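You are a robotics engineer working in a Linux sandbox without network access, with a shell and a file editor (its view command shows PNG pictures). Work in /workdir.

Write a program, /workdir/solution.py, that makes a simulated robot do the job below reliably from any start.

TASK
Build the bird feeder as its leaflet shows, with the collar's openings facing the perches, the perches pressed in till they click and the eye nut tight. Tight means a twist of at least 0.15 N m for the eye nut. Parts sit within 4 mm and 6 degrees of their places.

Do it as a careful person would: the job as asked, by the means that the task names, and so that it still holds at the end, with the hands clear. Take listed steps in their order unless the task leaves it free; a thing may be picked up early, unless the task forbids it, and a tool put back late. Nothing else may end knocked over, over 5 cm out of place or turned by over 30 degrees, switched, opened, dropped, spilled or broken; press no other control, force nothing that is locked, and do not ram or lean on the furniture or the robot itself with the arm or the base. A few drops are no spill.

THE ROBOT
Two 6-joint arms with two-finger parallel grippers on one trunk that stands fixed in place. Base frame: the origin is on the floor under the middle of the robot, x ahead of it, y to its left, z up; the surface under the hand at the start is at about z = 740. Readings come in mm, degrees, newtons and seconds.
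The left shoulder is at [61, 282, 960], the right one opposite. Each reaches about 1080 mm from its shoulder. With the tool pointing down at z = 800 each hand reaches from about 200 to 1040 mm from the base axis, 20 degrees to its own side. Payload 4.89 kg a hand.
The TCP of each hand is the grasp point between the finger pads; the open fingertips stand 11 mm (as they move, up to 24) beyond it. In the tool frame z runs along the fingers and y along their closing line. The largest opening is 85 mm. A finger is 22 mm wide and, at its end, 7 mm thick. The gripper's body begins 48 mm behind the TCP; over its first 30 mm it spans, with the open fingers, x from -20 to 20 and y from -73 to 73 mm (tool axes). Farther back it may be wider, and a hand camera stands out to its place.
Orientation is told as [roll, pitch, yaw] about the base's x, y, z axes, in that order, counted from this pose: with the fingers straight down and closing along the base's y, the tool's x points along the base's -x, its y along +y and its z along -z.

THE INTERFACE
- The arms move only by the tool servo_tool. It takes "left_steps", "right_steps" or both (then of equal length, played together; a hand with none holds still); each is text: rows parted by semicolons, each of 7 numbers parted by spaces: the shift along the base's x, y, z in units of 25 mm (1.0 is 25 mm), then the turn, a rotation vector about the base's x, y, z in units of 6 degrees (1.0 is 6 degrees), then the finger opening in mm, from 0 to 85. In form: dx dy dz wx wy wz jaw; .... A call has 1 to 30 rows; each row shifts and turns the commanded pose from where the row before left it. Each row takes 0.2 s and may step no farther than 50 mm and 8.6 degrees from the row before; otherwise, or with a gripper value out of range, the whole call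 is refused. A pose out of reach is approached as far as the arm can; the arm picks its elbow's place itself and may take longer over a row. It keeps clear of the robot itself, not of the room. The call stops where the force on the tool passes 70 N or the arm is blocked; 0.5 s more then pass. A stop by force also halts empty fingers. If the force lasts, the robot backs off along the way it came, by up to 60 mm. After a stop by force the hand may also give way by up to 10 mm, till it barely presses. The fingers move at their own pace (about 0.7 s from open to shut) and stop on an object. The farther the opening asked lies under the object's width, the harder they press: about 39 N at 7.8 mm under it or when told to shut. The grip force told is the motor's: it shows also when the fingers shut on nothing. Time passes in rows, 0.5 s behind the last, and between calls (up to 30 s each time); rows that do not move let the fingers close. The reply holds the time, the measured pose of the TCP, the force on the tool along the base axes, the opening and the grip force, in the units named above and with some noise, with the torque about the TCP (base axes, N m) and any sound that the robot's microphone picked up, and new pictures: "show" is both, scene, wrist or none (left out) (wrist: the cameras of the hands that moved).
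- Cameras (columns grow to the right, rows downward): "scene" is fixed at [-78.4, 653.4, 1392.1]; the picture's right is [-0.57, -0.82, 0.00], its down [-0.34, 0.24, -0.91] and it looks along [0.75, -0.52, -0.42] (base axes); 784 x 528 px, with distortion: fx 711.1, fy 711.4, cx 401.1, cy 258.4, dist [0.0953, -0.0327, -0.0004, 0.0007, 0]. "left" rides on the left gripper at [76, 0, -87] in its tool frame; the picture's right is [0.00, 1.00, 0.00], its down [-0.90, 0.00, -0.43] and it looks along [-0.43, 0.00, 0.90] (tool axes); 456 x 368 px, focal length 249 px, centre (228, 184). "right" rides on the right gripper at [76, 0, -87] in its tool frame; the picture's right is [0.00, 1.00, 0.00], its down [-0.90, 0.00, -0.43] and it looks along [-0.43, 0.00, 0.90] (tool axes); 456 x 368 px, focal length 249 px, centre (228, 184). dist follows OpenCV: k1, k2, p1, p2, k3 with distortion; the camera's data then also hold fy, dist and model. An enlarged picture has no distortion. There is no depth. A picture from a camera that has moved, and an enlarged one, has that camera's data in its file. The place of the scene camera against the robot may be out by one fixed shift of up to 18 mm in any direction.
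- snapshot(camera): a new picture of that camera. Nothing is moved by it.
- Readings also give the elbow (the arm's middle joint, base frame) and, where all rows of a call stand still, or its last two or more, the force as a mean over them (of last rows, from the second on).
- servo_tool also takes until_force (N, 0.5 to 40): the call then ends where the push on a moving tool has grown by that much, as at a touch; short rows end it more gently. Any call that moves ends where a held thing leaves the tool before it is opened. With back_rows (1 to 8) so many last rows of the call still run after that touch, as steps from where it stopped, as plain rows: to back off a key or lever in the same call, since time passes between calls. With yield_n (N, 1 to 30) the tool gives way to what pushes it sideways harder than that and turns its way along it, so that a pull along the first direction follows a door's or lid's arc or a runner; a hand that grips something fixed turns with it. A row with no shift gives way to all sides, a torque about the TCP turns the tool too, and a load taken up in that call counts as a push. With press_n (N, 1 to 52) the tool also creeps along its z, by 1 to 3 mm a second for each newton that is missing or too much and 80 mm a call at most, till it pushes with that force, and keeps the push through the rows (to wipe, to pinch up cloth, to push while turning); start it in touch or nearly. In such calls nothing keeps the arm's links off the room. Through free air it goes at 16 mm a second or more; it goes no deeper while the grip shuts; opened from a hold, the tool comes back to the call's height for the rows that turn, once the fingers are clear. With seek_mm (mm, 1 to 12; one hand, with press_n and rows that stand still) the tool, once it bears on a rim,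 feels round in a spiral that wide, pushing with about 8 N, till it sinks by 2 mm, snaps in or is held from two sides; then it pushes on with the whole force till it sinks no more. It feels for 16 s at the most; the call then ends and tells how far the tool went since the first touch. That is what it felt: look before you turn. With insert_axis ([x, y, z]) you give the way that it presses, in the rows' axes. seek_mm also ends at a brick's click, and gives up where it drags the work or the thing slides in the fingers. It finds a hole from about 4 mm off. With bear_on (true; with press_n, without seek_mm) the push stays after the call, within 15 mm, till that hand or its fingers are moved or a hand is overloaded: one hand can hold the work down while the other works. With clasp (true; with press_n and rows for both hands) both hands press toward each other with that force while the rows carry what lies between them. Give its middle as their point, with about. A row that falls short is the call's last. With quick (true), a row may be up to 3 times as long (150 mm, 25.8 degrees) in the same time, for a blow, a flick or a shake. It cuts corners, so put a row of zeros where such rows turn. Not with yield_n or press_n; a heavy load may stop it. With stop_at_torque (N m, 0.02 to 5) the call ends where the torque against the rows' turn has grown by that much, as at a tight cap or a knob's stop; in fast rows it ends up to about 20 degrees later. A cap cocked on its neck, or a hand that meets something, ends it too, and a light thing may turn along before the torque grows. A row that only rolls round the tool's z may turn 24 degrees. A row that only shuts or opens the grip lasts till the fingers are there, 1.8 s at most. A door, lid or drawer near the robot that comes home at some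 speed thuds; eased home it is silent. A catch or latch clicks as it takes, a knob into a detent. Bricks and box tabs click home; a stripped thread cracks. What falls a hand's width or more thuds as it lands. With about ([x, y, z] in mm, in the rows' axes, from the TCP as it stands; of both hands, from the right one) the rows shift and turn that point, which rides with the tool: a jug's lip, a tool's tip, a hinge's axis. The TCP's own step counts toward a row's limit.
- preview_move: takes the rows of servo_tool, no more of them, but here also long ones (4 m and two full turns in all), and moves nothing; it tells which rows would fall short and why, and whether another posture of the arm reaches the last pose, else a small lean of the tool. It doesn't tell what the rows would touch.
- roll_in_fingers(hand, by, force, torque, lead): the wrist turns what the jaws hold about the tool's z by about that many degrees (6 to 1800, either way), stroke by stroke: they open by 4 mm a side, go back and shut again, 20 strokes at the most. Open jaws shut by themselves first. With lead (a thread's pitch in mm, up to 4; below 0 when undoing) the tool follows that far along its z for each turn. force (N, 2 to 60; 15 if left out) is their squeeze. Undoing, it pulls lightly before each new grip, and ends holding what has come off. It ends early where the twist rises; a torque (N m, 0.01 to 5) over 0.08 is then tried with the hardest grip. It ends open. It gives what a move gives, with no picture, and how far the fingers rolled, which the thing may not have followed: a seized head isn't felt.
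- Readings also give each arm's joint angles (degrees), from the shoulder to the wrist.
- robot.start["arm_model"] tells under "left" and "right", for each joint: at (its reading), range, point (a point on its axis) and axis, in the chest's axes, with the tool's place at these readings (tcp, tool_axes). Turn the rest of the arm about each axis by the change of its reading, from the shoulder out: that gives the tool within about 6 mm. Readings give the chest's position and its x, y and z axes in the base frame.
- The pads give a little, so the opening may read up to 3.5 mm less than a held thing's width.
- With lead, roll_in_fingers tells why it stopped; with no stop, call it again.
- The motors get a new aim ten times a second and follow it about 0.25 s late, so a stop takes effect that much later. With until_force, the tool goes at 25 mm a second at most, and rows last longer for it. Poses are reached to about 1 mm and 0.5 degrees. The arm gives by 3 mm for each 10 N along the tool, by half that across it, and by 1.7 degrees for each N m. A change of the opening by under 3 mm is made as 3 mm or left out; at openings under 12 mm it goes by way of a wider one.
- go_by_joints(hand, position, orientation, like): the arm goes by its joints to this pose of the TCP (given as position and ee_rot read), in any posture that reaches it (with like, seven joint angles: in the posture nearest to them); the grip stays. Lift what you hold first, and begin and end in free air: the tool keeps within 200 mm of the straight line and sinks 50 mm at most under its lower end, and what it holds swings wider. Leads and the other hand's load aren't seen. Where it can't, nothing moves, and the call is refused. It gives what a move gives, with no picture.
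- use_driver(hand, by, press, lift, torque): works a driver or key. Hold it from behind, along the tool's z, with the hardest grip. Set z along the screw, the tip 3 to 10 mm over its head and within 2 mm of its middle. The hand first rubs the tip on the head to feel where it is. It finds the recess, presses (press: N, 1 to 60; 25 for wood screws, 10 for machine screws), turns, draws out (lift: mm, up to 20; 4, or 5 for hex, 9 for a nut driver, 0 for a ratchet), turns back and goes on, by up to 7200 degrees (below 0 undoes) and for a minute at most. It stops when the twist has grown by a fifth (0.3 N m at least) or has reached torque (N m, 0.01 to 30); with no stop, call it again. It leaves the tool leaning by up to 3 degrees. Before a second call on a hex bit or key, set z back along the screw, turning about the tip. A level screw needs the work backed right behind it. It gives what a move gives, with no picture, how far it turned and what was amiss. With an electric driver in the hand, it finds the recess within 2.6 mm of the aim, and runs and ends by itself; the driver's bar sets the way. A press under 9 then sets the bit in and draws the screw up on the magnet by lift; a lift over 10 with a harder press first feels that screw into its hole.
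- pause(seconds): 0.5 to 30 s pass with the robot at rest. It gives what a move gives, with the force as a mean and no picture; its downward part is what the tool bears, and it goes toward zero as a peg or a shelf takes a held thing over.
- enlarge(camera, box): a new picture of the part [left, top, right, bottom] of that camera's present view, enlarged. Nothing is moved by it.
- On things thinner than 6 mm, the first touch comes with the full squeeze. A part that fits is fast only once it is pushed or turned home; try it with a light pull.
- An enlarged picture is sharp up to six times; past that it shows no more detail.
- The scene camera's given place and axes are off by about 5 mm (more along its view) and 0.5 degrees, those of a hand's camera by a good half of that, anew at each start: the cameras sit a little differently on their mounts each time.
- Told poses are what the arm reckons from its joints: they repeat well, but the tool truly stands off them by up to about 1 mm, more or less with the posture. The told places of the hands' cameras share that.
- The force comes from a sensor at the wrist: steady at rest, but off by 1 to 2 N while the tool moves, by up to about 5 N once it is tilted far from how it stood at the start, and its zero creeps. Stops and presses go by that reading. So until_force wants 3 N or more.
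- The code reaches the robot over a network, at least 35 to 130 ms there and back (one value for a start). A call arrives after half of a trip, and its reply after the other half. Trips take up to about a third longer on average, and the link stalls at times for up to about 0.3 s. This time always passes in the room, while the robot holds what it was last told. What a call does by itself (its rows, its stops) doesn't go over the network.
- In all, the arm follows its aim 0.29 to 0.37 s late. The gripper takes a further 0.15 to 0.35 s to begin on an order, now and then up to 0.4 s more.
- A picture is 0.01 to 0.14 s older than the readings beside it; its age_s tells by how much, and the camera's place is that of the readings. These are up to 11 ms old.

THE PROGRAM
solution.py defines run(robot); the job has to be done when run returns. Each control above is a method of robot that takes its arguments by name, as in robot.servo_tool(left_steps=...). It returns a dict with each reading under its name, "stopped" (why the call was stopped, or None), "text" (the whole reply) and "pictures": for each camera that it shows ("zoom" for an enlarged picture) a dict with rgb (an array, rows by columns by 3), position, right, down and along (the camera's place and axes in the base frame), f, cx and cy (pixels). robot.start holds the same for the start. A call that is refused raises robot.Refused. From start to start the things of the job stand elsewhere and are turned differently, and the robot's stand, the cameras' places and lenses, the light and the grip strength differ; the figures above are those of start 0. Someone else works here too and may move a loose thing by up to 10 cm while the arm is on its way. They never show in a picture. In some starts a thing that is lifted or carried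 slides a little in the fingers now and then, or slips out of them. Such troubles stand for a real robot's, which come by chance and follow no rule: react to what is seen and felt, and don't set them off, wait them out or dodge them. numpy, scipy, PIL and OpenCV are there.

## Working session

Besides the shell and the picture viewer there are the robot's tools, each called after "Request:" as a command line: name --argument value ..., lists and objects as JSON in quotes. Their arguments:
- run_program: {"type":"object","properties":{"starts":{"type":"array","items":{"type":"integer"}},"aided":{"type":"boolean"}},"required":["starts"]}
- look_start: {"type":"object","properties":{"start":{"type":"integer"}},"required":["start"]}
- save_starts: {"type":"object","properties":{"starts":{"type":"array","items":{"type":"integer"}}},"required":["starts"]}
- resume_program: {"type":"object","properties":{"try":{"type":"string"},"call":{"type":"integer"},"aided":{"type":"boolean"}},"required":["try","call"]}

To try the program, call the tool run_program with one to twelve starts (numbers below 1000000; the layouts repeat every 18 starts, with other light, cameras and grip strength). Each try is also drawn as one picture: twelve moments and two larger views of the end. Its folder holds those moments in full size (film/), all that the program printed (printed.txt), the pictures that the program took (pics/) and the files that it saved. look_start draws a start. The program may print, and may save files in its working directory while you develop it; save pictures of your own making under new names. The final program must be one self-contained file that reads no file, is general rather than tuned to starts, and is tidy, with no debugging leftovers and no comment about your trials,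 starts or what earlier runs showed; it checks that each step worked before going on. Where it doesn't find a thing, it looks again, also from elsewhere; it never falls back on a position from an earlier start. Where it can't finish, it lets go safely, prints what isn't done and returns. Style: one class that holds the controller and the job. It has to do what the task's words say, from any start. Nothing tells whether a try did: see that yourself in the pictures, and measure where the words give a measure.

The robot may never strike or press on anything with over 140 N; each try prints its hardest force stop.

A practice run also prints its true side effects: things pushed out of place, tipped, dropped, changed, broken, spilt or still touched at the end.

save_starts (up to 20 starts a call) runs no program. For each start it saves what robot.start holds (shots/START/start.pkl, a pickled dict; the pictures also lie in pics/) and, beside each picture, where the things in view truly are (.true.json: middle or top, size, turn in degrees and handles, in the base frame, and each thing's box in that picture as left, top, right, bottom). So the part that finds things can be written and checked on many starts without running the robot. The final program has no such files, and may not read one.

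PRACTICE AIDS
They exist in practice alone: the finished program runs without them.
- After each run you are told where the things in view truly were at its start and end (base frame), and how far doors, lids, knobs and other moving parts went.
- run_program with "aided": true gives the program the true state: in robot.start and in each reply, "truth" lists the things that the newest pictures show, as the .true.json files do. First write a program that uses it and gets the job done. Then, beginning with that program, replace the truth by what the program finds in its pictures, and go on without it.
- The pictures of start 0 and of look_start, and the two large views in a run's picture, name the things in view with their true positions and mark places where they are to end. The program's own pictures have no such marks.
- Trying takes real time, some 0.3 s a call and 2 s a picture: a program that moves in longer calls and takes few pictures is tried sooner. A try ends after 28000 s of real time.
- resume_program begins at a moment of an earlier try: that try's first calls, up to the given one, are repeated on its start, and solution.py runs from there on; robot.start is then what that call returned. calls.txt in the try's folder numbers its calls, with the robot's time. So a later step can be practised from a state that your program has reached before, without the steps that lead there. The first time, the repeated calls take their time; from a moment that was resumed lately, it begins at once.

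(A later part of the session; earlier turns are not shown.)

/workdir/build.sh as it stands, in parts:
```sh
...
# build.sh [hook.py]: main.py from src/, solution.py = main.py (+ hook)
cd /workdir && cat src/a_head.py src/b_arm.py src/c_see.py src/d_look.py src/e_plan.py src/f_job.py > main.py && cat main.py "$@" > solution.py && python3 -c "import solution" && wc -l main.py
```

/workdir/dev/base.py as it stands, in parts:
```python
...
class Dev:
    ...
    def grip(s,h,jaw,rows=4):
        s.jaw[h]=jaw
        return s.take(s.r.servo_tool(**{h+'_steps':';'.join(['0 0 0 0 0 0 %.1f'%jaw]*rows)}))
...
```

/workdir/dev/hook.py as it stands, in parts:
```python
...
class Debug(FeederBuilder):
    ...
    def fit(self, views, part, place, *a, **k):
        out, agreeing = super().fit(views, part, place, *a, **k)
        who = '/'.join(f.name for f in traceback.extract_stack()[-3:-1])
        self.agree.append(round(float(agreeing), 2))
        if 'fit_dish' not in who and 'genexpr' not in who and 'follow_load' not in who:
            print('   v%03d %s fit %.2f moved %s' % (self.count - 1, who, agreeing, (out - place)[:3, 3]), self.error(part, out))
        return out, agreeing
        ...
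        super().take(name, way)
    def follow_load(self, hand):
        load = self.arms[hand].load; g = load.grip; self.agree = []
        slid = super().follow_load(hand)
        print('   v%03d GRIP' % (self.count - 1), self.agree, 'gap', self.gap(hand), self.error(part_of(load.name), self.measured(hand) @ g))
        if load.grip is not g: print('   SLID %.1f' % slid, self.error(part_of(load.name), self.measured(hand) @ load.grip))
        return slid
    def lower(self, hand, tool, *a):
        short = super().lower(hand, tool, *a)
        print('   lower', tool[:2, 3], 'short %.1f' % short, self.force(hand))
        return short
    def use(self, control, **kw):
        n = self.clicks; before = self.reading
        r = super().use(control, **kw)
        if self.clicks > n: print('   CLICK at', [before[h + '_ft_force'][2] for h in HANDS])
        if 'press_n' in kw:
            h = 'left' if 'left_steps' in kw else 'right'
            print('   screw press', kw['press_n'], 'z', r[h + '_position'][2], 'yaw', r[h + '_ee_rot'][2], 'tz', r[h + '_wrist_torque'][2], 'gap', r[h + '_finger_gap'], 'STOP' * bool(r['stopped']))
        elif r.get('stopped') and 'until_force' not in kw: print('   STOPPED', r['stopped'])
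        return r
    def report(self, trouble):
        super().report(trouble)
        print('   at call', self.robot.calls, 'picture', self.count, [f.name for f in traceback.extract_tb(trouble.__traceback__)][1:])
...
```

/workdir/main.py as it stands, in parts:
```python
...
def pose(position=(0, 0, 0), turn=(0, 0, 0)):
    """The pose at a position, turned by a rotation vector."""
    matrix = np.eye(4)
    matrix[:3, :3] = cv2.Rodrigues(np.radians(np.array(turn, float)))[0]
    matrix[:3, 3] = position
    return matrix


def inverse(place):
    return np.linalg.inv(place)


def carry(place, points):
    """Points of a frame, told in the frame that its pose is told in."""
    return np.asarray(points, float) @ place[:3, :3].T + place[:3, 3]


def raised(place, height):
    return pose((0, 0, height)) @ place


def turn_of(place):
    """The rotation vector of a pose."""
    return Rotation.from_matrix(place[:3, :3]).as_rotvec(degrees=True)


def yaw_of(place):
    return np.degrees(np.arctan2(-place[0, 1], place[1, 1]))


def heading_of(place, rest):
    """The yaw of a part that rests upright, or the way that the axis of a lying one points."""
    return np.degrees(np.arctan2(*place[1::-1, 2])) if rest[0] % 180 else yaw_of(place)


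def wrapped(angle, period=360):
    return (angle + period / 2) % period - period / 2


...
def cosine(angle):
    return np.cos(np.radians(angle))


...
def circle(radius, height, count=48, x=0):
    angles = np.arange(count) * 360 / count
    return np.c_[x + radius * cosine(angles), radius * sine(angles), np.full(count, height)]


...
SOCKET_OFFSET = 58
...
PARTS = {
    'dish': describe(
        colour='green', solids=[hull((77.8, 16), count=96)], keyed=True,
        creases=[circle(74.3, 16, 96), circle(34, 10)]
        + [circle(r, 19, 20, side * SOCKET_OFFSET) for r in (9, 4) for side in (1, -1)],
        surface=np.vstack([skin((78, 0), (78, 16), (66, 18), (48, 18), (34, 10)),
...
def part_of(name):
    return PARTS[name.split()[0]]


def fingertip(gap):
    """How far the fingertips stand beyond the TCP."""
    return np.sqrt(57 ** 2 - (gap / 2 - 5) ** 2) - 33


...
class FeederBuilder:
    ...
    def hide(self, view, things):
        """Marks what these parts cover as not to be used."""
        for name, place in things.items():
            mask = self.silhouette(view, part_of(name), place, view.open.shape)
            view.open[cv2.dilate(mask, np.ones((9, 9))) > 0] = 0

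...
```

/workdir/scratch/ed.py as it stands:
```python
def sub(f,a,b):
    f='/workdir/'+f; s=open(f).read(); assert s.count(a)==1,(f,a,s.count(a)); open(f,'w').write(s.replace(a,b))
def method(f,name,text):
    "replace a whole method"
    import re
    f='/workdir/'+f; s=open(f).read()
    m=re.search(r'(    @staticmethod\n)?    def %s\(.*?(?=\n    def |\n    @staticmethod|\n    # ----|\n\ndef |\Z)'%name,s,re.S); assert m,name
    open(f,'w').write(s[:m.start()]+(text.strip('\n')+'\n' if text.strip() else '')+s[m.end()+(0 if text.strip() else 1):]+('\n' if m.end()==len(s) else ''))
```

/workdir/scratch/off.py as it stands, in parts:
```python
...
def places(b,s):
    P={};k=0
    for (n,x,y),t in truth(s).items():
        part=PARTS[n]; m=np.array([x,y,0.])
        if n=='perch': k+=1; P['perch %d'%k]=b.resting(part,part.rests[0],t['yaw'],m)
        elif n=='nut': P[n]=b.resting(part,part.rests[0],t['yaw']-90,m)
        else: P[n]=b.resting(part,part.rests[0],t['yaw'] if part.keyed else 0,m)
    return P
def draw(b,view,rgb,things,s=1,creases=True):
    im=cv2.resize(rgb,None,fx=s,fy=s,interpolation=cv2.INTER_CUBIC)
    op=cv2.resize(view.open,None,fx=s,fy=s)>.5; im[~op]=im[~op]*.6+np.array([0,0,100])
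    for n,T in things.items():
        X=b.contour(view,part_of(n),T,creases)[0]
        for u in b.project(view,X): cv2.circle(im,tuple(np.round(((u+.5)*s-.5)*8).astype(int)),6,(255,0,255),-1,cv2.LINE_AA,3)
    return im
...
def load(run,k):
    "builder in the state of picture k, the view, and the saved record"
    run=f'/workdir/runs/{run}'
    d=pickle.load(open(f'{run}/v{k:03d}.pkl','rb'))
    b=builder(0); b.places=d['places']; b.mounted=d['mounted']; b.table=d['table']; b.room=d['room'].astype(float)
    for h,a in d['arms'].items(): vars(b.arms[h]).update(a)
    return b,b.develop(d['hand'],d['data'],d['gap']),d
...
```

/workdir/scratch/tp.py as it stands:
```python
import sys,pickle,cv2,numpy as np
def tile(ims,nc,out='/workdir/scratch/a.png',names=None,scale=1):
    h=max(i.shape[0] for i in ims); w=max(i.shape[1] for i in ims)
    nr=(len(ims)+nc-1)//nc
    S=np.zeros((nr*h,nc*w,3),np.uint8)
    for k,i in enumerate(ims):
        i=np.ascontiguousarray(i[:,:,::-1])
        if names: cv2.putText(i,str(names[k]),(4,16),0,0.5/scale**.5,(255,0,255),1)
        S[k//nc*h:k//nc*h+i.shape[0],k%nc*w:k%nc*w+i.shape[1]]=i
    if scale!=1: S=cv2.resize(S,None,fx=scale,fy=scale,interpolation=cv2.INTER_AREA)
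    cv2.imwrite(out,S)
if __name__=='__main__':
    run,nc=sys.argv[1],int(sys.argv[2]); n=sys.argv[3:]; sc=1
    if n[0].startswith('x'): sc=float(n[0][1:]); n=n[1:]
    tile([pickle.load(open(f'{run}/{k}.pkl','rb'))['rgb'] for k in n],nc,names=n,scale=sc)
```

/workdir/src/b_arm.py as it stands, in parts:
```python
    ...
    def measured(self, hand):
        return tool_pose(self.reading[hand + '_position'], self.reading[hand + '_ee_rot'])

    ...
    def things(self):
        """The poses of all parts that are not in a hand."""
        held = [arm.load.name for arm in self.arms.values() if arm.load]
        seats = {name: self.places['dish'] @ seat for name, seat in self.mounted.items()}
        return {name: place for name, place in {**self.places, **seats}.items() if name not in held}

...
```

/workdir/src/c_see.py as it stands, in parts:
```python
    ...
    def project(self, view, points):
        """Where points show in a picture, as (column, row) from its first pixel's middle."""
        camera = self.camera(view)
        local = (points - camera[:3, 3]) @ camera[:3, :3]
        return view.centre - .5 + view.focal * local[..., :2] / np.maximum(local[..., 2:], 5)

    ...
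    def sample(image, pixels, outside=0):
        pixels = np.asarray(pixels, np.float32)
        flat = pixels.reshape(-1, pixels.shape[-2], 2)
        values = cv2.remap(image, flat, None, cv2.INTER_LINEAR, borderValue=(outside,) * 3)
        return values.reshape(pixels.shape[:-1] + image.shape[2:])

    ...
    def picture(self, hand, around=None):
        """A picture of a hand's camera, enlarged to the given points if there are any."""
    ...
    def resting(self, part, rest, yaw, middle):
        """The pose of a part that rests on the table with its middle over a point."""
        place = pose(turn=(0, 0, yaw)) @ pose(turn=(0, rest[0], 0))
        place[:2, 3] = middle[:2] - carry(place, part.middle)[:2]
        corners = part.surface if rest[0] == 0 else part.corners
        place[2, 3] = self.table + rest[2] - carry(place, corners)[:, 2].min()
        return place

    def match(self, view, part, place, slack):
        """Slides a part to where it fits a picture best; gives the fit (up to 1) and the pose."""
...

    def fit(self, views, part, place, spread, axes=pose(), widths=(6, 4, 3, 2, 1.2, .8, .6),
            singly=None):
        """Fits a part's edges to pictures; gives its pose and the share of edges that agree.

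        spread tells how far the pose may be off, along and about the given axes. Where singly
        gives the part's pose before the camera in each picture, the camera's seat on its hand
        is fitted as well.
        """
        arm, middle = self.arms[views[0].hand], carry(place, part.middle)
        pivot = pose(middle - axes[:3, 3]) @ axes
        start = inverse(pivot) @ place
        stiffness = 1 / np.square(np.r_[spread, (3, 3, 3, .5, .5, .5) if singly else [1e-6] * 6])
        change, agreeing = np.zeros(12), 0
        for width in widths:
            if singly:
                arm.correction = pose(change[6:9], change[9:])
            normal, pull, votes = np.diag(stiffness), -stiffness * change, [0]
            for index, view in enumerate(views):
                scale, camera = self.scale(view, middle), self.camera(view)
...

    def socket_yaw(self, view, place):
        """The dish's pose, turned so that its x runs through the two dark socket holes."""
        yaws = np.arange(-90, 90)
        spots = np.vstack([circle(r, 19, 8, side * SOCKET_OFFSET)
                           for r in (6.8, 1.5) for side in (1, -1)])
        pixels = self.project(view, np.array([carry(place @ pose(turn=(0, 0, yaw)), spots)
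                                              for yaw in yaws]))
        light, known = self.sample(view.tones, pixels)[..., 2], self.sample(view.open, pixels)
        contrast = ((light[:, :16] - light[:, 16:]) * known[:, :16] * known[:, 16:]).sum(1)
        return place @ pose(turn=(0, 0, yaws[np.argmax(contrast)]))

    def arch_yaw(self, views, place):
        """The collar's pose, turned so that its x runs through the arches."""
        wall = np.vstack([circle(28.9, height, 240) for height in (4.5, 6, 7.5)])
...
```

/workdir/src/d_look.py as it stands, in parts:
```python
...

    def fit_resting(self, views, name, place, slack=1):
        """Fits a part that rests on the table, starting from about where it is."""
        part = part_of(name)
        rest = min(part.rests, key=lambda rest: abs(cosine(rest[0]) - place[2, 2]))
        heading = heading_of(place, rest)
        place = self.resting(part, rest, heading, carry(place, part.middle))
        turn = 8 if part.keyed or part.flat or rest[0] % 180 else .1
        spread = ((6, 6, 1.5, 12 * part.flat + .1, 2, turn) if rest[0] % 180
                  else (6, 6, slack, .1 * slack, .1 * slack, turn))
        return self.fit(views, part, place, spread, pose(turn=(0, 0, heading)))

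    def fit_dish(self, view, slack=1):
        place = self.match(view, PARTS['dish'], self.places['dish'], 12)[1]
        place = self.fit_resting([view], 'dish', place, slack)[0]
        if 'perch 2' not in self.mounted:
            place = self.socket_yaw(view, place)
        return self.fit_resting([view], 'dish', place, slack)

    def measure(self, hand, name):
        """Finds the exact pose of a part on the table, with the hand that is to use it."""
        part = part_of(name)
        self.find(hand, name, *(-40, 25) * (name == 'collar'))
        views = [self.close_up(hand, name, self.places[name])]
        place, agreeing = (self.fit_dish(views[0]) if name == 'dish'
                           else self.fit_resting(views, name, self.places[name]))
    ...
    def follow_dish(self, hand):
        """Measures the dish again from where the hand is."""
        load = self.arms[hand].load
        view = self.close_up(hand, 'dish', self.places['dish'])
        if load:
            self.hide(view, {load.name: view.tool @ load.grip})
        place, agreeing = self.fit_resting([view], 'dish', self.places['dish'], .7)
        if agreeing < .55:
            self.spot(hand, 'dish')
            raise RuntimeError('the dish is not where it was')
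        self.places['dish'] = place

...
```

View /workdir/scratch/a.png

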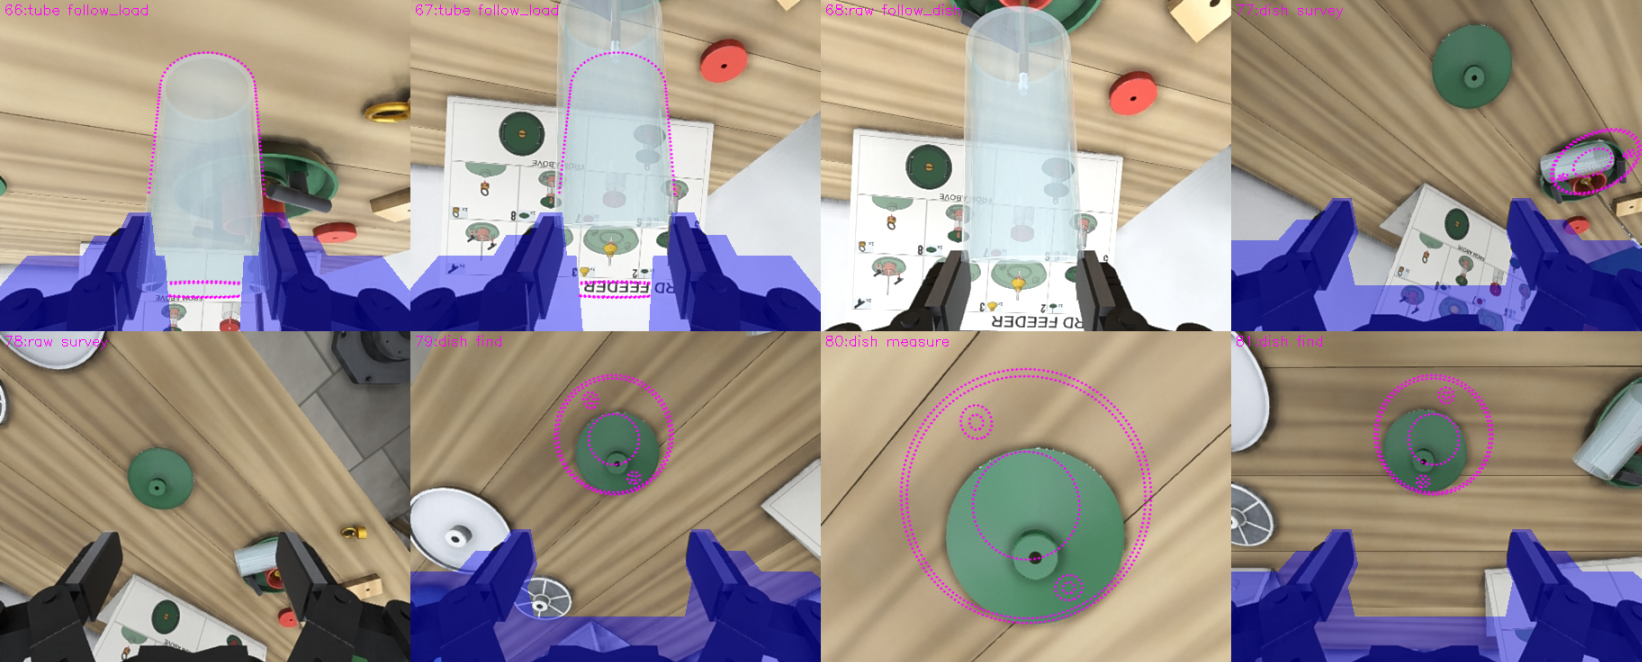

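```bash
cd /workdir/scratch && for r in 018_start5 019_start1 019_start8; do echo == $r; grep -E 'nut|Trouble|at call|HEARD' ../runs/$r/printed.txt | grep -vE 'survey|resting' | sed -E 's/  +/ /g' | cut -c1-140 | tail -n +2 | head -24; done; sed -n '430,435p' ../runs/019_start1/calls.txt | cut -c1-260
```

```text
== 018_start5
 HEARD snap call 169
TAKE nut right cost 4.9 [ 0. 44. -78.3] goal [ 760. -250. 739.4] call 252 t 422.2
 v067 take/take fit 0.90 moved [-0.5 0.1 -1.1] nut at [ 769.2 -251.3 746.2] yaw -73.6 tilt 108.5 ERR [ 0.2 -0.3 -2.8] dyaw 1.4 truetilt 109
 v068 follow_load/follow_load fit 0.71 moved [ 0.9 -0.1 -1.1] nut at [ 771.3 -251.1 762.6] yaw -72.9 tilt 112.2 ERR [ 0.3 -0.1 -3.4] dyaw -0
 GRIP before nut at [ 769.8 -251.1 764.7] yaw -73.6 tilt 108.4 ERR [-1.2 -0.1 -1.3] dyaw -1.6 truetilt 108
 v069 follow_load/follow_load fit 0.97 moved [ 1. -0.8 -0.8] nut at [ 768.9 -251.4 787.3] yaw -28.4 tilt 19.5 ERR [ 1.9 -1.4 -1.7] dyaw 0.6 
 GRIP before nut at [ 767.6 -251.3 788.7] yaw -28.8 tilt 20.4 ERR [ 0.6 -1.3 -0.3] dyaw 0.2 truetilt 20
TAKE nut right cost 2.1 [ 0. 0. 61.9] goal [855.7 -93.4 914.2] call 273 t 456.0
 v073 take/take fit 0.98 moved [ 0.1 0.6 -0.6] nut at [ 758.3 -249.9 758.9] yaw 151.3 tilt 0.4 ERR [ 0.3 -0.9 -2.1] dyaw -0.7 truetilt 0
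 v074 follow_load/follow_load fit 0.98 moved [ 0.7 0.8 -0.5] nut at [ 759.7 -250.4 777. ] yaw 151.9 tilt 0.6 ERR [ 0.7 -0.4 -2. ] dyaw -0.1 
 GRIP before nut at [ 758.4 -250.6 777.6] yaw 151.9 tilt 0.1 ERR [-0.6 -0.6 -1.4] dyaw -0.1 truetilt 0
 HEARD thud call 282
Trouble: the nut slipped out of the fingers.
TAKE nut right cost 2.5 [ 0. 0. 42.5] goal [855.7 -93.4 914.2] call 289 t 477.7
 v078 take/take fit 0.99 moved [ 0.6 0.5 -0.8] nut at [ 792.5 -214.6 759.3] yaw 132.2 tilt 0.5 ERR [ 0.5 -0.6 -1.7] dyaw 0.2 truetilt 0
 v079 follow_load/follow_load fit 0.63 moved [ 1.8 1.3 -14.6] nut at [ 786.1 -220.9 760.4] yaw 132.6 tilt 30.2 ERR [-5.9 -6.9 -0.6] dyaw -0.
 GRIP before nut at [ 791.6 -214.7 777.9] yaw 132.5 tilt 0.2 ERR [-0.4 -0.7 16.9] dyaw -0.5 truetilt 0
Trouble: the nut slipped out of the fingers.
TAKE nut right cost 4.8 [ 0. -36. 46.2] goal [ 750. -240. 739.4] call 305 t 497.7
 v083 take/take fit 0.89 moved [ 0.6 0.3 -0.4] nut at [ 748.5 -232.9 747.7] yaw -128.7 tilt 108.0 ERR [ 1.5 -0.9 -1.3] dyaw 2.3 truetilt 109
 v084 follow_load/follow_load fit 0.92 moved [1.2 1.1 0.2] nut at [ 749.5 -232.6 765.9] yaw -129.0 tilt 108.0 ERR [ 2.5 0.4 -1.1] dyaw 1.0 t
 GRIP before nut at [ 748.1 -233.2 766.4] yaw -128.0 tilt 107.9 ERR [ 1.1 -0.2 -0.6] dyaw 2.0 truetilt 109
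 v085 follow_load/follow_load fit 0.88 moved [ 0.2 -0.3 -1.5] nut at [ 745.2 -235.4 789.5] yaw 123.9 tilt 24.3 ERR [ 0.2 -1.4 -2.5] dyaw -4.
 GRIP before nut at [ 743.9 -235.2 790.7] yaw 122.0 tilt 24.0 ERR [-1.1 -1.2 -1.3] dyaw -6.0 truetilt 25
== 019_start1
 at call 46 picture 19 ['<lambda>', 'measure', 'measure']
 MEASURED left nut at [663.6 27.9 747.5] yaw -106.6 tilt 108.0 ERR [-0.4 0.9 -1.5] dyaw 1.4 truetilt 109
 HEARD snap call 252
 HEARD snap call 317
Trouble: the roof slipped out of the fingers.
 at call 376 picture 92 ['mount', 'insert', 'travel', 'move', 'check_hold']
 MEASURED right nut at [664.1 26.5 747.8] yaw -106.1 tilt 107.3 ERR [ 0.1 -0.5 -1.2] dyaw 1.9 truetilt 109
TAKE nut right cost 4.1 [ 0. -36. 68.7] goal [660. -20. 740.] call 407 t 661.2
 v103 take/take fit 0.85 moved [ 0.2 0.5 -0.1] nut at [664.2 27. 747.7] yaw -106.2 tilt 107.5 ERR [ 0.2 0. -1.3] dyaw 1.8 truetilt 109
 v104 GRIP [0.84] gap 24.4 nut at [664.2 26.4 765.7] yaw -106.1 tilt 107.3 ERR [ 0.2 0.4 -1.3] dyaw 1.9 truetilt 108
 MEASURED right nut at [659.9 -16.6 759.2] yaw 91.9 tilt 0.2 ERR [-0.1 -1.6 -1.8] dyaw 0.9 truetilt 0
TAKE nut right cost 1.1 [0. 0. 1.9] goal [ 837.7 -226.9 914.1] call 426 t 692.8
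 v108 take/take fit 0.98 moved [ 0.3 0.2 -0.5] nut at [660.1 -16.4 758.7] yaw 90.8 tilt 0.5 ERR [ 0.1 -1.4 -2.3] dyaw -0.2 truetilt 0
 v109 GRIP [0.97] gap 4.8 nut at [660. -16.4 776.7] yaw 91.9 tilt 0.2 ERR [ 0. -0.4 -2.3] dyaw -0.1 truetilt 0
 HEARD thud call 433
Trouble: the nut slipped out of the fingers.
 at call 433 picture 110 ['mount', 'insert', 'travel', 'move', 'check_hold']
 HEARD thud, thud call 434
Trouble: the dish does not look as expected.
 at call 438 picture 112 ['mount', 'measure', 'measure']
Trouble: the dish does not look as expected.
 at call 443 picture 114 ['mount', 'measure', 'measure']
Trouble: the dish does not look as expected.
 at call 448 picture 116 ['mount', 'measure', 'measure']
== 019_start8
 HEARD snap call 255
 HEARD snap call 304
 MEASURED right nut at [995.4 -69.5 747.1] yaw -157.2 tilt 108.0 ERR [ 1.4 1.5 -1.9] dyaw 0.8 truetilt 109
TAKE nut right cost 4.8 [ -0. -36. 18.5] goal [ 680. -150. 740.] call 378 t 584.3
 v089 take/take fit 0.92 moved [ 0.4 -0.1 0.1] nut at [995.9 -69.6 747.2] yaw -157.1 tilt 108.1 ERR [ 1.9 1.4 -1.8] dyaw 0.9 truetilt 109
 v090 GRIP [0.92] gap 24.4 nut at [995.7 -69.5 764.9] yaw -157.2 tilt 108.0 ERR [ 1.7 0.5 -1.1] dyaw -0.2 truetilt 109
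Trouble: the nut slipped out of the fingers.
 at call 389 picture 91 ['mount', 'fetch', 'set_down', 'travel', 'move', 'check_hold']
Trouble: the right hand finds no free way.
 at call 391 picture 91 ['mount', 'measure', 'measure', 'find', 'look', 'travel']
Trouble: the right hand finds no free way.
 at call 391 picture 91 ['mount', 'measure', 'measure', 'find', 'look', 'travel']
Trouble: the right hand finds no free way.
 at call 391 picture 91 ['mount', 'measure', 'measure', 'find', 'look', 'travel']
Trouble: the right hand finds no free way.
 at call 391 picture 91 ['mount', 'measure', 'measure', 'find', 'look', 'travel']
Trouble: the right hand finds no free way.
 at call 391 picture 91 ['mount', 'measure', 'measure', 'find', 'look', 'travel']
Trouble: the right hand finds no free way.
 at call 391 picture 91 ['mount', 'measure', 'measure', 'find', 'look', 'travel']
Trouble: the right hand finds no free way.
 at call 391 picture 91 ['mount', 'measure', 'measure', 'find', 'look', 'travel']
Trouble: the right hand finds no free way.
 at call 391 picture 91 ['mount', 'measure', 'measure', 'find', 'look', 'travel']
430 701.1 s servo_tool
431 702.9 s servo_tool
432 703.1 s enlarge
433 704.6 s servo_tool
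434 706.6 s servo_tool
435 708.7 s servo_tool
```

```bash
cd /workdir/scratch && cat t_plan.py | head -60; sed -n '386,392p' ../runs/019_start8/calls.txt; ls ../runs/019_start8/pics | tail -4; cat > t_room.py <<'E'
from off import *
ims=[];N=[]
for r,k in (('019_start1',100),('019_start8',80),('019_start0',60),('019_start14',60),('019_start16',60),('018_start5',60)):
    d=pickle.load(open(f'/workdir/runs/{r}/v{k:03d}.pkl','rb')); room=d['room'].astype(float)
    im=cv2.applyColorMap(np.clip(room*1.3,0,255).astype(np.uint8),cv2.COLORMAP_VIRIDIS)[...,::-1].copy(); im[room==0]=0
    im=cv2.resize(im,None,fx=3,fy=3,interpolation=0)
    for n,p in d['places'].items(): cv2.circle(im,(int((p[1,3]+800)*.3),int((p[0,3]-400)*.3)),int(part_of(n).radius*.3),(255,0,0),1)
    ims.append(im[::-1,::-1].copy()); N.append(r); on=np.argwhere(room>0); print(r,on.min(0)*10+(400,-800),on.max(0)*10+(400,-800))
tile(ims,3,names=N,scale=1)
E
python3 t_room.py
```

```text
from off import *
import main
def fmt(way):
    return '%s[%.1f p(%d,%d)]'%(way.hand[0],way.cost,angles_of(way.tool)[2],-angles_of(way.tool)[1])
for s in ([int(a) for a in sys.argv[1:]] or range(18)):
    b=builder(s); b.places=places(b,s); b.find_block()
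    top=((b.cells[...,0]>615)&(b.cells[...,0]<1080)&(b.cells[...,1]>-560)&(b.cells[...,1]<370)).astype(np.uint8)
    b.room=10*cv2.distanceTransform(top,cv2.DIST_L2,5)
    t=time.time(); out=[]
    if not b.can_finish(b.places['dish']):
        g=b.dish_goal()
        out.append('DISH d%.0f t%.0f ok%d'%(np.linalg.norm((g-b.places['dish'])[:2,3]),wrapped(yaw_of(g)-yaw_of(b.places['dish'])),b.can_finish(g))); b.places['dish']=g
    for n in ORDER:
        o=n+':'
        for k in range(4):
            w=b.next_move(n)
            if not w: o+='FAIL'; break
            if w.final: o+=fmt(w); break
            o+='S'+fmt(w)+'d%.0f>'%np.linalg.norm((w.goal-b.places[n])[:2,3]); b.places[n]=w.goal
        if n=='nut' or not w or w.cost>5 or k: out.append(o)
        if w: b.mounted[n]=inverse(b.places['dish'])@w.goal
        del b.places[n]
    print(s,'%.0fs'%(time.time()-t),*out,flush=True)
386 596.3 s enlarge
387 598.5 s servo_tool
388 602.0 s servo_tool
389 603.3 s servo_tool
390 605.2 s servo_tool
391 607.9 s servo_tool
392 609.8 s servo_tool
426_zoom.json
426_zoom.png
430_zoom.json
430_zoom.png
019_start1 [ 620 -800] [1290  650]
019_start8 [ 620 -800] [1290  450]
019_start0 [ 620 -800] [1290  690]
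019_start14 [ 620 -800] [1290  680]
019_start16 [ 620 -800] [1290  690]
018_start5 [ 620 -800] [1290  690]
```

View /workdir/scratch/a.png

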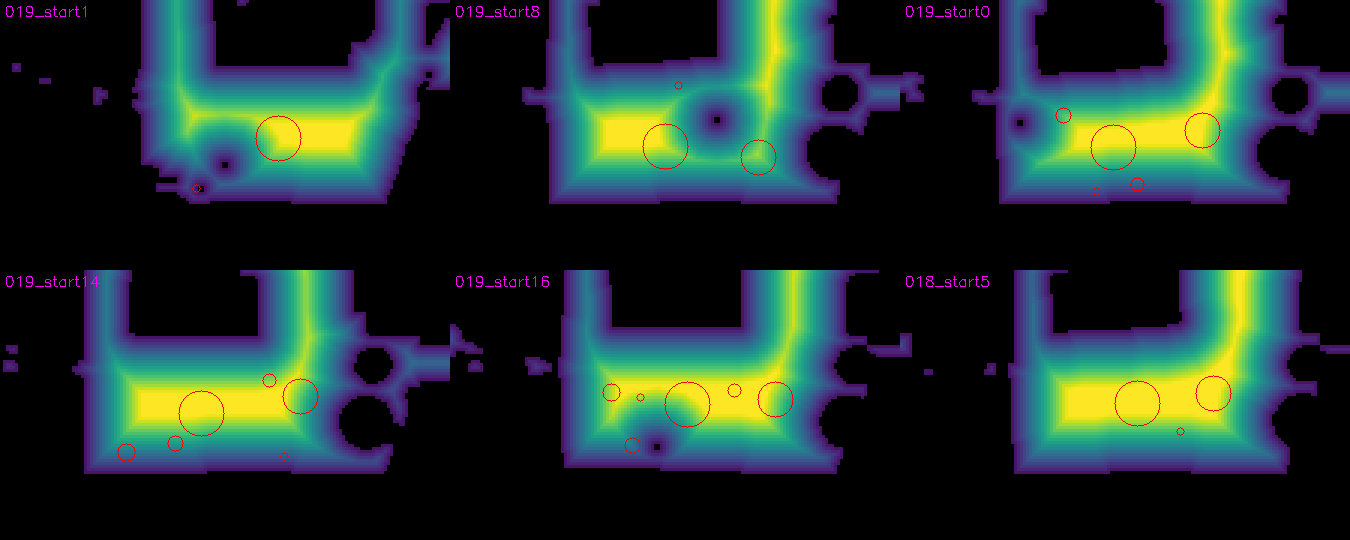

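```bash
cd /workdir/scratch && cat > e1.py <<'E'
from ed import *
sub('src/c_see.py','''def fit(self, views, part, place, spread, axes=pose(), widths=(6, 4, 3, 2, 1.2, .8, .6),''','''def fit(self, views, part, place, spread, pivot=None, widths=(6, 4, 3, 2, 1.2, .8, .6),''')
sub('src/c_see.py','''along and about the given axes. Where singly''','''along and about the pivot's axes. Where singly''')
sub('src/c_see.py','''        pivot = pose(middle - axes[:3, 3]) @ axes
''','''        pivot = pose(middle) if pivot is None else pivot
''')
method('src/c_see.py','socket_yaw','''
    def socket_yaw(self, view, place):
        """The dish's pose, turned so that its x runs through the socket holes if they show."""
        yaws = np.arange(-90, 90)
        spots = np.vstack([circle(r, 19, 8, side * SOCKET_OFFSET)
                           for r in (6.8, 1.5) for side in (1, -1)])
        pixels = self.project(view, np.array([carry(place @ pose(turn=(0, 0, yaw)), spots)
                                              for yaw in yaws]))
        light, known = self.sample(view.tones, pixels)[..., 2], self.sample(view.open, pixels)
        contrast = ((light[:, :16] - light[:, 16:]) * known[:, :16] * known[:, 16:]).sum(1)
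        self.contrast = contrast.max(), yaws[np.argmax(contrast)]
        return place @ pose(turn=(0, 0, yaws[np.argmax(contrast)] * (contrast.max() > 6)))
''')
method('src/d_look.py','fit_resting','''
    def fit_resting(self, views, name, place, slack=1):
        """Fits a part that rests on the table, starting from about where it is."""
        part = part_of(name)
        rest = min(part.rests, key=lambda rest: abs(cosine(rest[0]) - place[2, 2]))
        heading, middle = heading_of(place, rest), carry(place, part.middle)
        spread = ((6, 6, 1.5, 12 * part.flat + .1, 2, 8) if rest[0] % 180
                  else (6, 6, slack, .1 * slack, .1 * slack, 8 * part.flat + .05))
        place = self.resting(part, rest, heading, middle)
        return self.fit(views, part, place, spread, pose(carry(place, part.middle), (0, 0, heading)))
''')
method('src/d_look.py','fit_dish','''
    def fit_dish(self, view, slack=1):
        """Fits the dish to a picture: first its rim, then its yaw by the sockets."""
        dish, place = PARTS['dish'], self.places['dish']
        place = self.resting(dish, dish.rests[0], yaw_of(place), place[:3, 3])
        place, agreeing = max((self.fit_resting([view], 'dish', start, slack)
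                               for start in (place, self.match(view, dish, place, 15)[1])),
                              key=lambda option: option[1])
        if 'perch 2' in self.mounted:
            return place, agreeing
        return self.fit([view], dish, self.socket_yaw(view, place),
                        (1, 1, slack, .1 * slack, .1 * slack, 1), widths=(1.5, 1.2, .8, .6))
''')
sub('src/d_look.py','''self.fit_resting([view], 'dish', self.places['dish'], .7)''','''self.fit_dish(view, .7)''')
method('src/d_look.py','follow_load','''
    def follow_load(self, hand):
        """Allows for the held part having slid in the fingers; tells by how much."""
        load, tool = self.arms[hand].load, self.measured(hand)
        part, place = part_of(load.name), tool @ load.grip
        pads = pose(carry(tool, (0, 0, fingertip(load.width) - 8)), (0, 0, yaw_of(tool)))
        slides = [pads @ pose(turn=(0, tilt, 0)) @ inverse(pads) @ raised(place, -sag)
                  for sag in range(0, 28 if part.height > 38 else 15, 7)
                  for tilt in (0,) + (-10, 10, -20, 20) * (not load.name.startswith('perch'))]
        view = self.picture(hand, np.vstack([carry(slid, part.corners) for slid in slides]))
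        steady = self.fit([view], part, place, (.3, .3, .3, .2, .4, .2), pads, (2, 1.2, .8))[1]
        if steady > .75:
            return 0
        spread = (.3, .2, 4, .2, .1 if load.name.startswith('perch') else 4, .2)
        seen, agreeing = max((self.fit([view], part, slid, spread, pads) for slid in slides),
                             key=lambda option: option[1])
        if agreeing < max(steady + .2, .55):
            return 0
        load.grip = inverse(tool) @ seen
        return np.linalg.norm(carry(seen, part.corners) - carry(place, part.corners), axis=1).max()
''')
E
python3 e1.py; cd .. && ./build.sh dev/hook.py; cd scratch; cat > t_load.py <<'E'
from off import *
import os
for run in sorted(glob.glob('/workdir/runs/01[89]*')):
    r=os.path.basename(run); out=[]
    for f in sorted(glob.glob(run+'/v*.pkl')):
        d=pickle.load(open(f,'rb'))
        if 'follow_load' not in d['stack']: continue
        k=int(f[-7:-4]); b,v,d=load(r,k); L=b.arms[v.hand].load; g=L.grip.copy()
        b.picture=lambda *a:v; b.measured=lambda h:v.tool
        A=[]; f0=b.fit
        def fit(*a,**k):
            o=f0(*a,**k); A.append(o[1]); return o
        b.fit=fit
        s=b.follow_load(v.hand)
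        P=v.tool@L.grip
        out.append('%s:%.2f'%(L.name[:3],A[0])+('/%.2f'%max(A[1:]) if A[1:] else '')+(' SLID v%d %.1f dz %.1f tilt %.1f'%(k,s,(P-v.tool@g)[2,3],np.linalg.norm(turn_of(L.grip@inverse(g)))) if s else ''))
    print(r,*out,flush=True)
E
time python3 t_load.py
```

```text
1532 main.py
018_start1 con:0.76 con:0.75 col:0.93 col:0.90 per:0.98 per:0.98 per:0.96 per:0.86
018_start10 con:0.72/0.80 con:0.69/0.85 col:0.83 col:0.84 per:0.98 per:0.98 per:0.34/0.82 SLID v40 2.8 dz 2.6 tilt 0.6 per:0.56/0.77 SLID v41 2.8 dz 2.6 tilt 0.5 tub:0.77 tub:0.56/0.67 top:0.99 top:0.99 roo:0.89 roo:0.97 nut:0.76 nut:0.76 nut:0.98 nut:0.98
018_start12 con:0.81 con:0.80 col:0.84 col:0.81 per:0.67/0.68 per:0.69/0.67 per:0.73/0.77 per:0.71/0.74 tub:0.74/0.86 tub:0.52/0.57 top:0.99 top:0.97 roo:0.82 roo:0.86 nut:0.70/0.74 nut:0.65/0.80 nut:0.98 nut:0.98
018_start5 con:0.77 con:0.78 col:0.84 col:0.78 per:0.82 per:0.81 per:0.83 per:0.82 tub:0.84 tub:0.69/0.71 top:0.98 top:0.98 roo:0.84 roo:0.89 nut:0.91 nut:0.94 nut:0.98 nut:0.89 nut:0.83 nut:0.81 nut:0.97 nut:0.98
019_start0 con:0.90 con:0.86 col:0.78 col:0.78 per:0.69/0.66 per:0.77 per:0.78 per:0.80 tub:0.63/0.86 SLID v66 2.4 dz 1.9 tilt 0.6 tub:0.49/0.57
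019_start1 con:0.67/0.82 con:0.66/0.82 col:0.89 col:0.89 per:0.97 per:0.97 per:0.74/0.74 per:0.93 tub:0.60/0.67 tub:0.71/0.72 top:0.99 top:0.99 roo:0.84 roo:0.85 roo:0.93 nut:0.89 nut:0.97
019_start14 con:0.76 con:0.72/0.80 col:0.89 col:0.87 per:0.87 per:0.83 per:0.95 per:0.95 tub:0.69/0.71 tub:0.69/0.70 top:0.99 top:0.99 roo:0.83 roo:0.92 nut:0.64/0.78 nut:0.97 nut:0.97
019_start16 con:0.87 con:0.90 col:0.89 col:0.97 per:0.92 per:0.90 per:0.91 per:0.93
019_start7
019_start8 con:0.75 con:0.79 col:0.81 col:0.75 per:0.75/0.76 per:0.72/0.77 per:0.90 per:0.90 tub:0.60/0.62 tub:0.65/0.67 top:0.99 top:0.99 roo:0.96 roo:0.96 nut:0.92
real	0m5.504s
user	0m5.262s
sys	0m0.301s
```

```bash
cd /workdir/scratch; cat > t_dish.py <<'E'
from off import *
import os
for run in sorted(glob.glob('/workdir/runs/019*')):
    r=os.path.basename(run); out=[]
    for f in sorted(glob.glob(run+'/v*.pkl'))[:75]:
        d=pickle.load(open(f,'rb'))
        if 'follow_dish' not in d['stack'] and not ('calibrate' in d['stack'] and 'close_up' in d['stack'] and r[-1]=='7' and len(out)<8): continue
        k=int(f[-7:-4]); b,v,d=load(r,k); L=b.arms[v.hand].load
        T=[t for t in d['truth'] if 'dish' in t['name']]
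        if not T: continue
        b.hide(v,{n:p for n,p in b.things().items() if n!='dish'})
        if L: b.hide(v,{L.name:v.tool@L.grip})
        b.contrast=(0,0)
        P,ag=b.fit_dish(v,6 if 'calibrate' in d['stack'] else .7)
        out.append('%d%s:%.2f c%.0f e%.1f y%.1f|'%(k,L.name[:3] if L else '',ag,b.contrast[0],np.linalg.norm(P[:2,3]-T[0]['centre'][:2]),wrapped(yaw_of(P)-T[0]['yaw'],180)))
    print(r,*out,flush=True)
E
time python3 t_dish.py
```

```text
019_start0 29con:0.91 c12 e1.3 y0.3| 36col:0.96 c12 e1.3 y0.4| 37:0.96 c26 e1.1 y-0.0| 39:0.95 c24 e1.2 y0.2| 47per:0.96 c29 e0.8 y0.1| 48:0.97 c1 e0.2 y1.5| 50:0.95 c15 e0.5 y0.7| 58per:0.94 c0 e1.5 y-0.0| 59:0.93 c0 e0.6 y0.0| 61:0.94 c0 e0.5 y-0.3| 68tub:0.70 c0 e0.4 y0.1| 69:0.76 c0 e0.7 y0.3| 70:0.40 c0 e2.9 y0.3|
019_start1 27con:0.92 c9 e1.2 y-0.4| 34col:0.93 c2 e1.7 y-0.3| 35:0.97 c28 e1.9 y-0.0| 37:0.97 c22 e1.8 y-0.1| 40:0.97 c26 e1.6 y0.2| 42:0.96 c22 e1.5 y-0.1| 50per:0.84 c24 e0.3 y-0.1| 51:0.91 c7 e0.3 y-0.9| 53:0.92 c14 e0.4 y-1.0| 56:0.89 c6 e0.1 y-1.2| 58:0.92 c14 e0.2 y-0.8| 66per:0.90 c0 e0.5 y0.9| 67:0.94 c0 e0.5 y0.3| 69:0.96 c0 e0.4 y0.4| 72:0.90 c0 e0.2 y0.5| 74:0.97 c0 e0.1 y-2.0|
019_start14 29con:0.93 c13 e1.0 y-0.1| 39col:0.93 c6 e0.4 y0.2| 40:0.95 c11 e0.4 y0.2| 42:0.96 c27 e0.7 y0.1| 50per:0.97 c26 e0.9 y0.0| 51:0.95 c2 e0.9 y0.1| 53:0.97 c13 e1.0 y-0.4| 61per:0.96 c0 e1.3 y0.1| 62:0.97 c0 e1.6 y-0.2| 64:0.97 c0 e1.3 y0.7| 71tub:0.91 c0 e0.5 y0.1|
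019_start16 29con:0.91 c13 e0.5 y-0.4| 36col:0.94 c2 e0.2 y-0.2| 37:0.96 c15 e1.0 y-0.2| 39:0.95 c28 e0.6 y-0.3| 47per:0.95 c25 e1.0 y-0.3| 48:0.92 c2 e1.6 y-5.2| 50:0.93 c13 e1.3 y-0.4| 53:0.94 c2 e1.1 y0.2| 55:0.95 c13 e1.0 y-0.2| 63per:0.88 c0 e0.2 y0.2| 64:0.97 c0 e0.8 y-0.2| 66:0.96 c0 e0.5 y-0.6| 70:0.98 c0 e0.9 y1.7| 72:0.96 c0 e0.7 y2.8|
019_start7 7:0.95 c30 e2.0 y0.6| 8:0.91 c24 e1.6 y0.5| 9:0.94 c25 e1.5 y0.7| 10:0.95 c25 e1.5 y0.5| 12:0.93 c22 e1.3 y0.1| 13:0.84 c23 e2.0 y0.1| 14:0.86 c24 e1.0 y0.5| 15:0.88 c23 e3.5 y0.1|
019_start8 29con:0.92 c2 e0.9 y-0.2| 36col:0.94 c13 e0.8 y-0.5| 37:0.96 c25 e1.2 y-0.0| 39:0.95 c26 e0.8 y-0.2| 47per:0.95 c25 e0.7 y-0.4| 48:0.93 c2 e1.2 y-4.8| 50:0.97 c13 e1.2 y-0.1| 53:0.95 c3 e1.4 y0.3| 55:0.97 c13 e1.3 y-0.2| 63per:0.96 c0 e0.6 y0.5| 64:0.98 c0 e0.5 y-0.1| 66:0.97 c0 e0.7 y-1.4| 73tub:0.92 c0 e1.0 y0.6|
real	0m3.121s
user	0m3.321s
sys	0m0.068s
```

```bash
cd /workdir/scratch; cat > t_tube.py <<'E'
from off import *
import os,main
def test(show=False):
  ims=[]
  for r,k in (('019_start0',66),('019_start0',67),('019_start0',68),('018_start10',None),('018_start12',None),('019_start1',None),('019_start8',None),('019_start14',None)):
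    ks=[k] if k else [int(f[-7:-4]) for f in sorted(glob.glob(f'/workdir/runs/{r}/v*.pkl')) for d in [pickle.load(open(f,'rb'))] if 'follow_load' in d['stack'] and d['arms'][d['hand']]['load'].name=='tube']
    for k in ks:
        b,v,d=load(r,k); L=b.arms[v.hand].load; g=L.grip.copy()
        b.picture=lambda *a:v; b.measured=lambda h:v.tool
        A=[]; f0=b.fit
        def fit(*a,**k):
            o=f0(*a,**k); A.append(o); return o
        b.fit=fit
        s=b.follow_load(v.hand); P,ag=max(A,key=lambda o:o[1]); T=[t for t in d['truth'] if 'seed tube' in t['name']][0]
        print(r,k,'%.2f/%.2f'%(A[0][1],ag),'slid %.1f'%s,'err',carry(P,(0,0,50))-T['centre'],'tilt %.1f'%np.degrees(np.arccos(P[2,2])),T['tilt'])
        ims.append(draw(b,v,d['data']['rgb'],{'tube':P},1))
  if show: tile(ims[:8],4,scale=.9)
test()
PARTS['tube'].creases=[circle(25,100),circle(25,0),circle(22,0)]
test(True)
E
python3 t_tube.py
```

```text
019_start0 66 0.63/0.86 slid 2.4 err [-1.5  -0.87  1.63] tilt 0.7 0
019_start0 67 0.49/0.57 slid 0.0 err [ 3.4   0.88 20.93] tilt 14.7 15
019_start0 68 0.37/0.64 slid 37.9 err [-2.06 -1.08  1.7 ] tilt 15.0 15
018_start10 46 0.77/0.77 slid 0.0 err [-0.56 -0.41  0.31] tilt nan 0
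018_start10 47 0.56/0.67 slid 0.0 err [-0.19 -0.11 28.78] tilt 1.3 0
018_start12 49 0.74/0.86 slid 0.0 err [-0.94 -0.97  3.13] tilt 2.0 0
018_start12 50 0.52/0.57 slid 0.0 err [ 1.67 -1.03 23.12] tilt 2.1 0
019_start1 79 0.60/0.67 slid 0.0 err [-0.22 -1.08 -1.14] tilt 0.3 0
019_start1 80 0.71/0.72 slid 0.0 err [ 0.18 -0.83 -1.47] tilt 0.8 0
019_start8 71 0.60/0.62 slid 0.0 err [-0.28  0.35 -1.57] tilt nan 0
019_start8 72 0.65/0.67 slid 0.0 err [ 0.41 -0.07 -0.53] tilt 0.9 0
019_start14 69 0.69/0.71 slid 0.0 err [-0.37 -1.31 -0.93] tilt 0.6 0
019_start14 70 0.69/0.70 slid 0.0 err [ 0.22 -0.36 -1.02] tilt 0.7 0
019_start0 66 0.54/0.60 slid 0.0 err [-1.54 -0.81  1.77] tilt 0.9 0
019_start0 67 0.17/0.35 slid 0.0 err [-1.33 -0.67  6.59] tilt 14.3 15
019_start0 68 0.17/0.51 slid 0.0 err [-2.14 -1.1   1.63] tilt 15.1 15
018_start10 46 0.64/0.69 slid 0.0 err [-0.51 -0.38 -0.01] tilt nan 0
018_start10 47 0.52/0.55 slid 0.0 err [ 0.44  0.02 -2.73] tilt 1.9 0
018_start12 49 0.59/0.59 slid 0.0 err [ 0.11 -0.93  0.2 ] tilt 0.5 0
018_start12 50 0.49/0.49 slid 0.0 err [ 0.57 -0.68 -0.98] tilt nan 0
019_start1 79 0.59/0.60 slid 0.0 err [-0.34 -1.1  -0.89] tilt 0.2 0
019_start1 80 0.60/0.61 slid 0.0 err [ 0.14 -0.82 -1.73] tilt 1.2 0
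019_start8 71 0.54/0.55 slid 0.0 err [-0.34  0.32 -1.36] tilt nan 0
019_start8 72 0.60/0.61 slid 0.0 err [ 0.36 -0.04 -0.43] tilt 0.9 0
019_start14 69 0.60/0.60 slid 0.0 err [-0.3  -1.39 -0.85] tilt 0.4 0
019_start14 70 0.58/0.61 slid 0.0 err [ 0.18 -0.36 -0.82] tilt 0.6 0/workdir/scratch/t_tube.py:15: RuntimeWarning: invalid value encountered in arccos
  print(r,k,'%.2f/%.2f'%(A[0][1],ag),'slid %.1f'%s,'err',carry(P,(0,0,50))-T['centre'],'tilt %.1f'%np.degrees(np.arccos(P[2,2])),T['tilt'])
```

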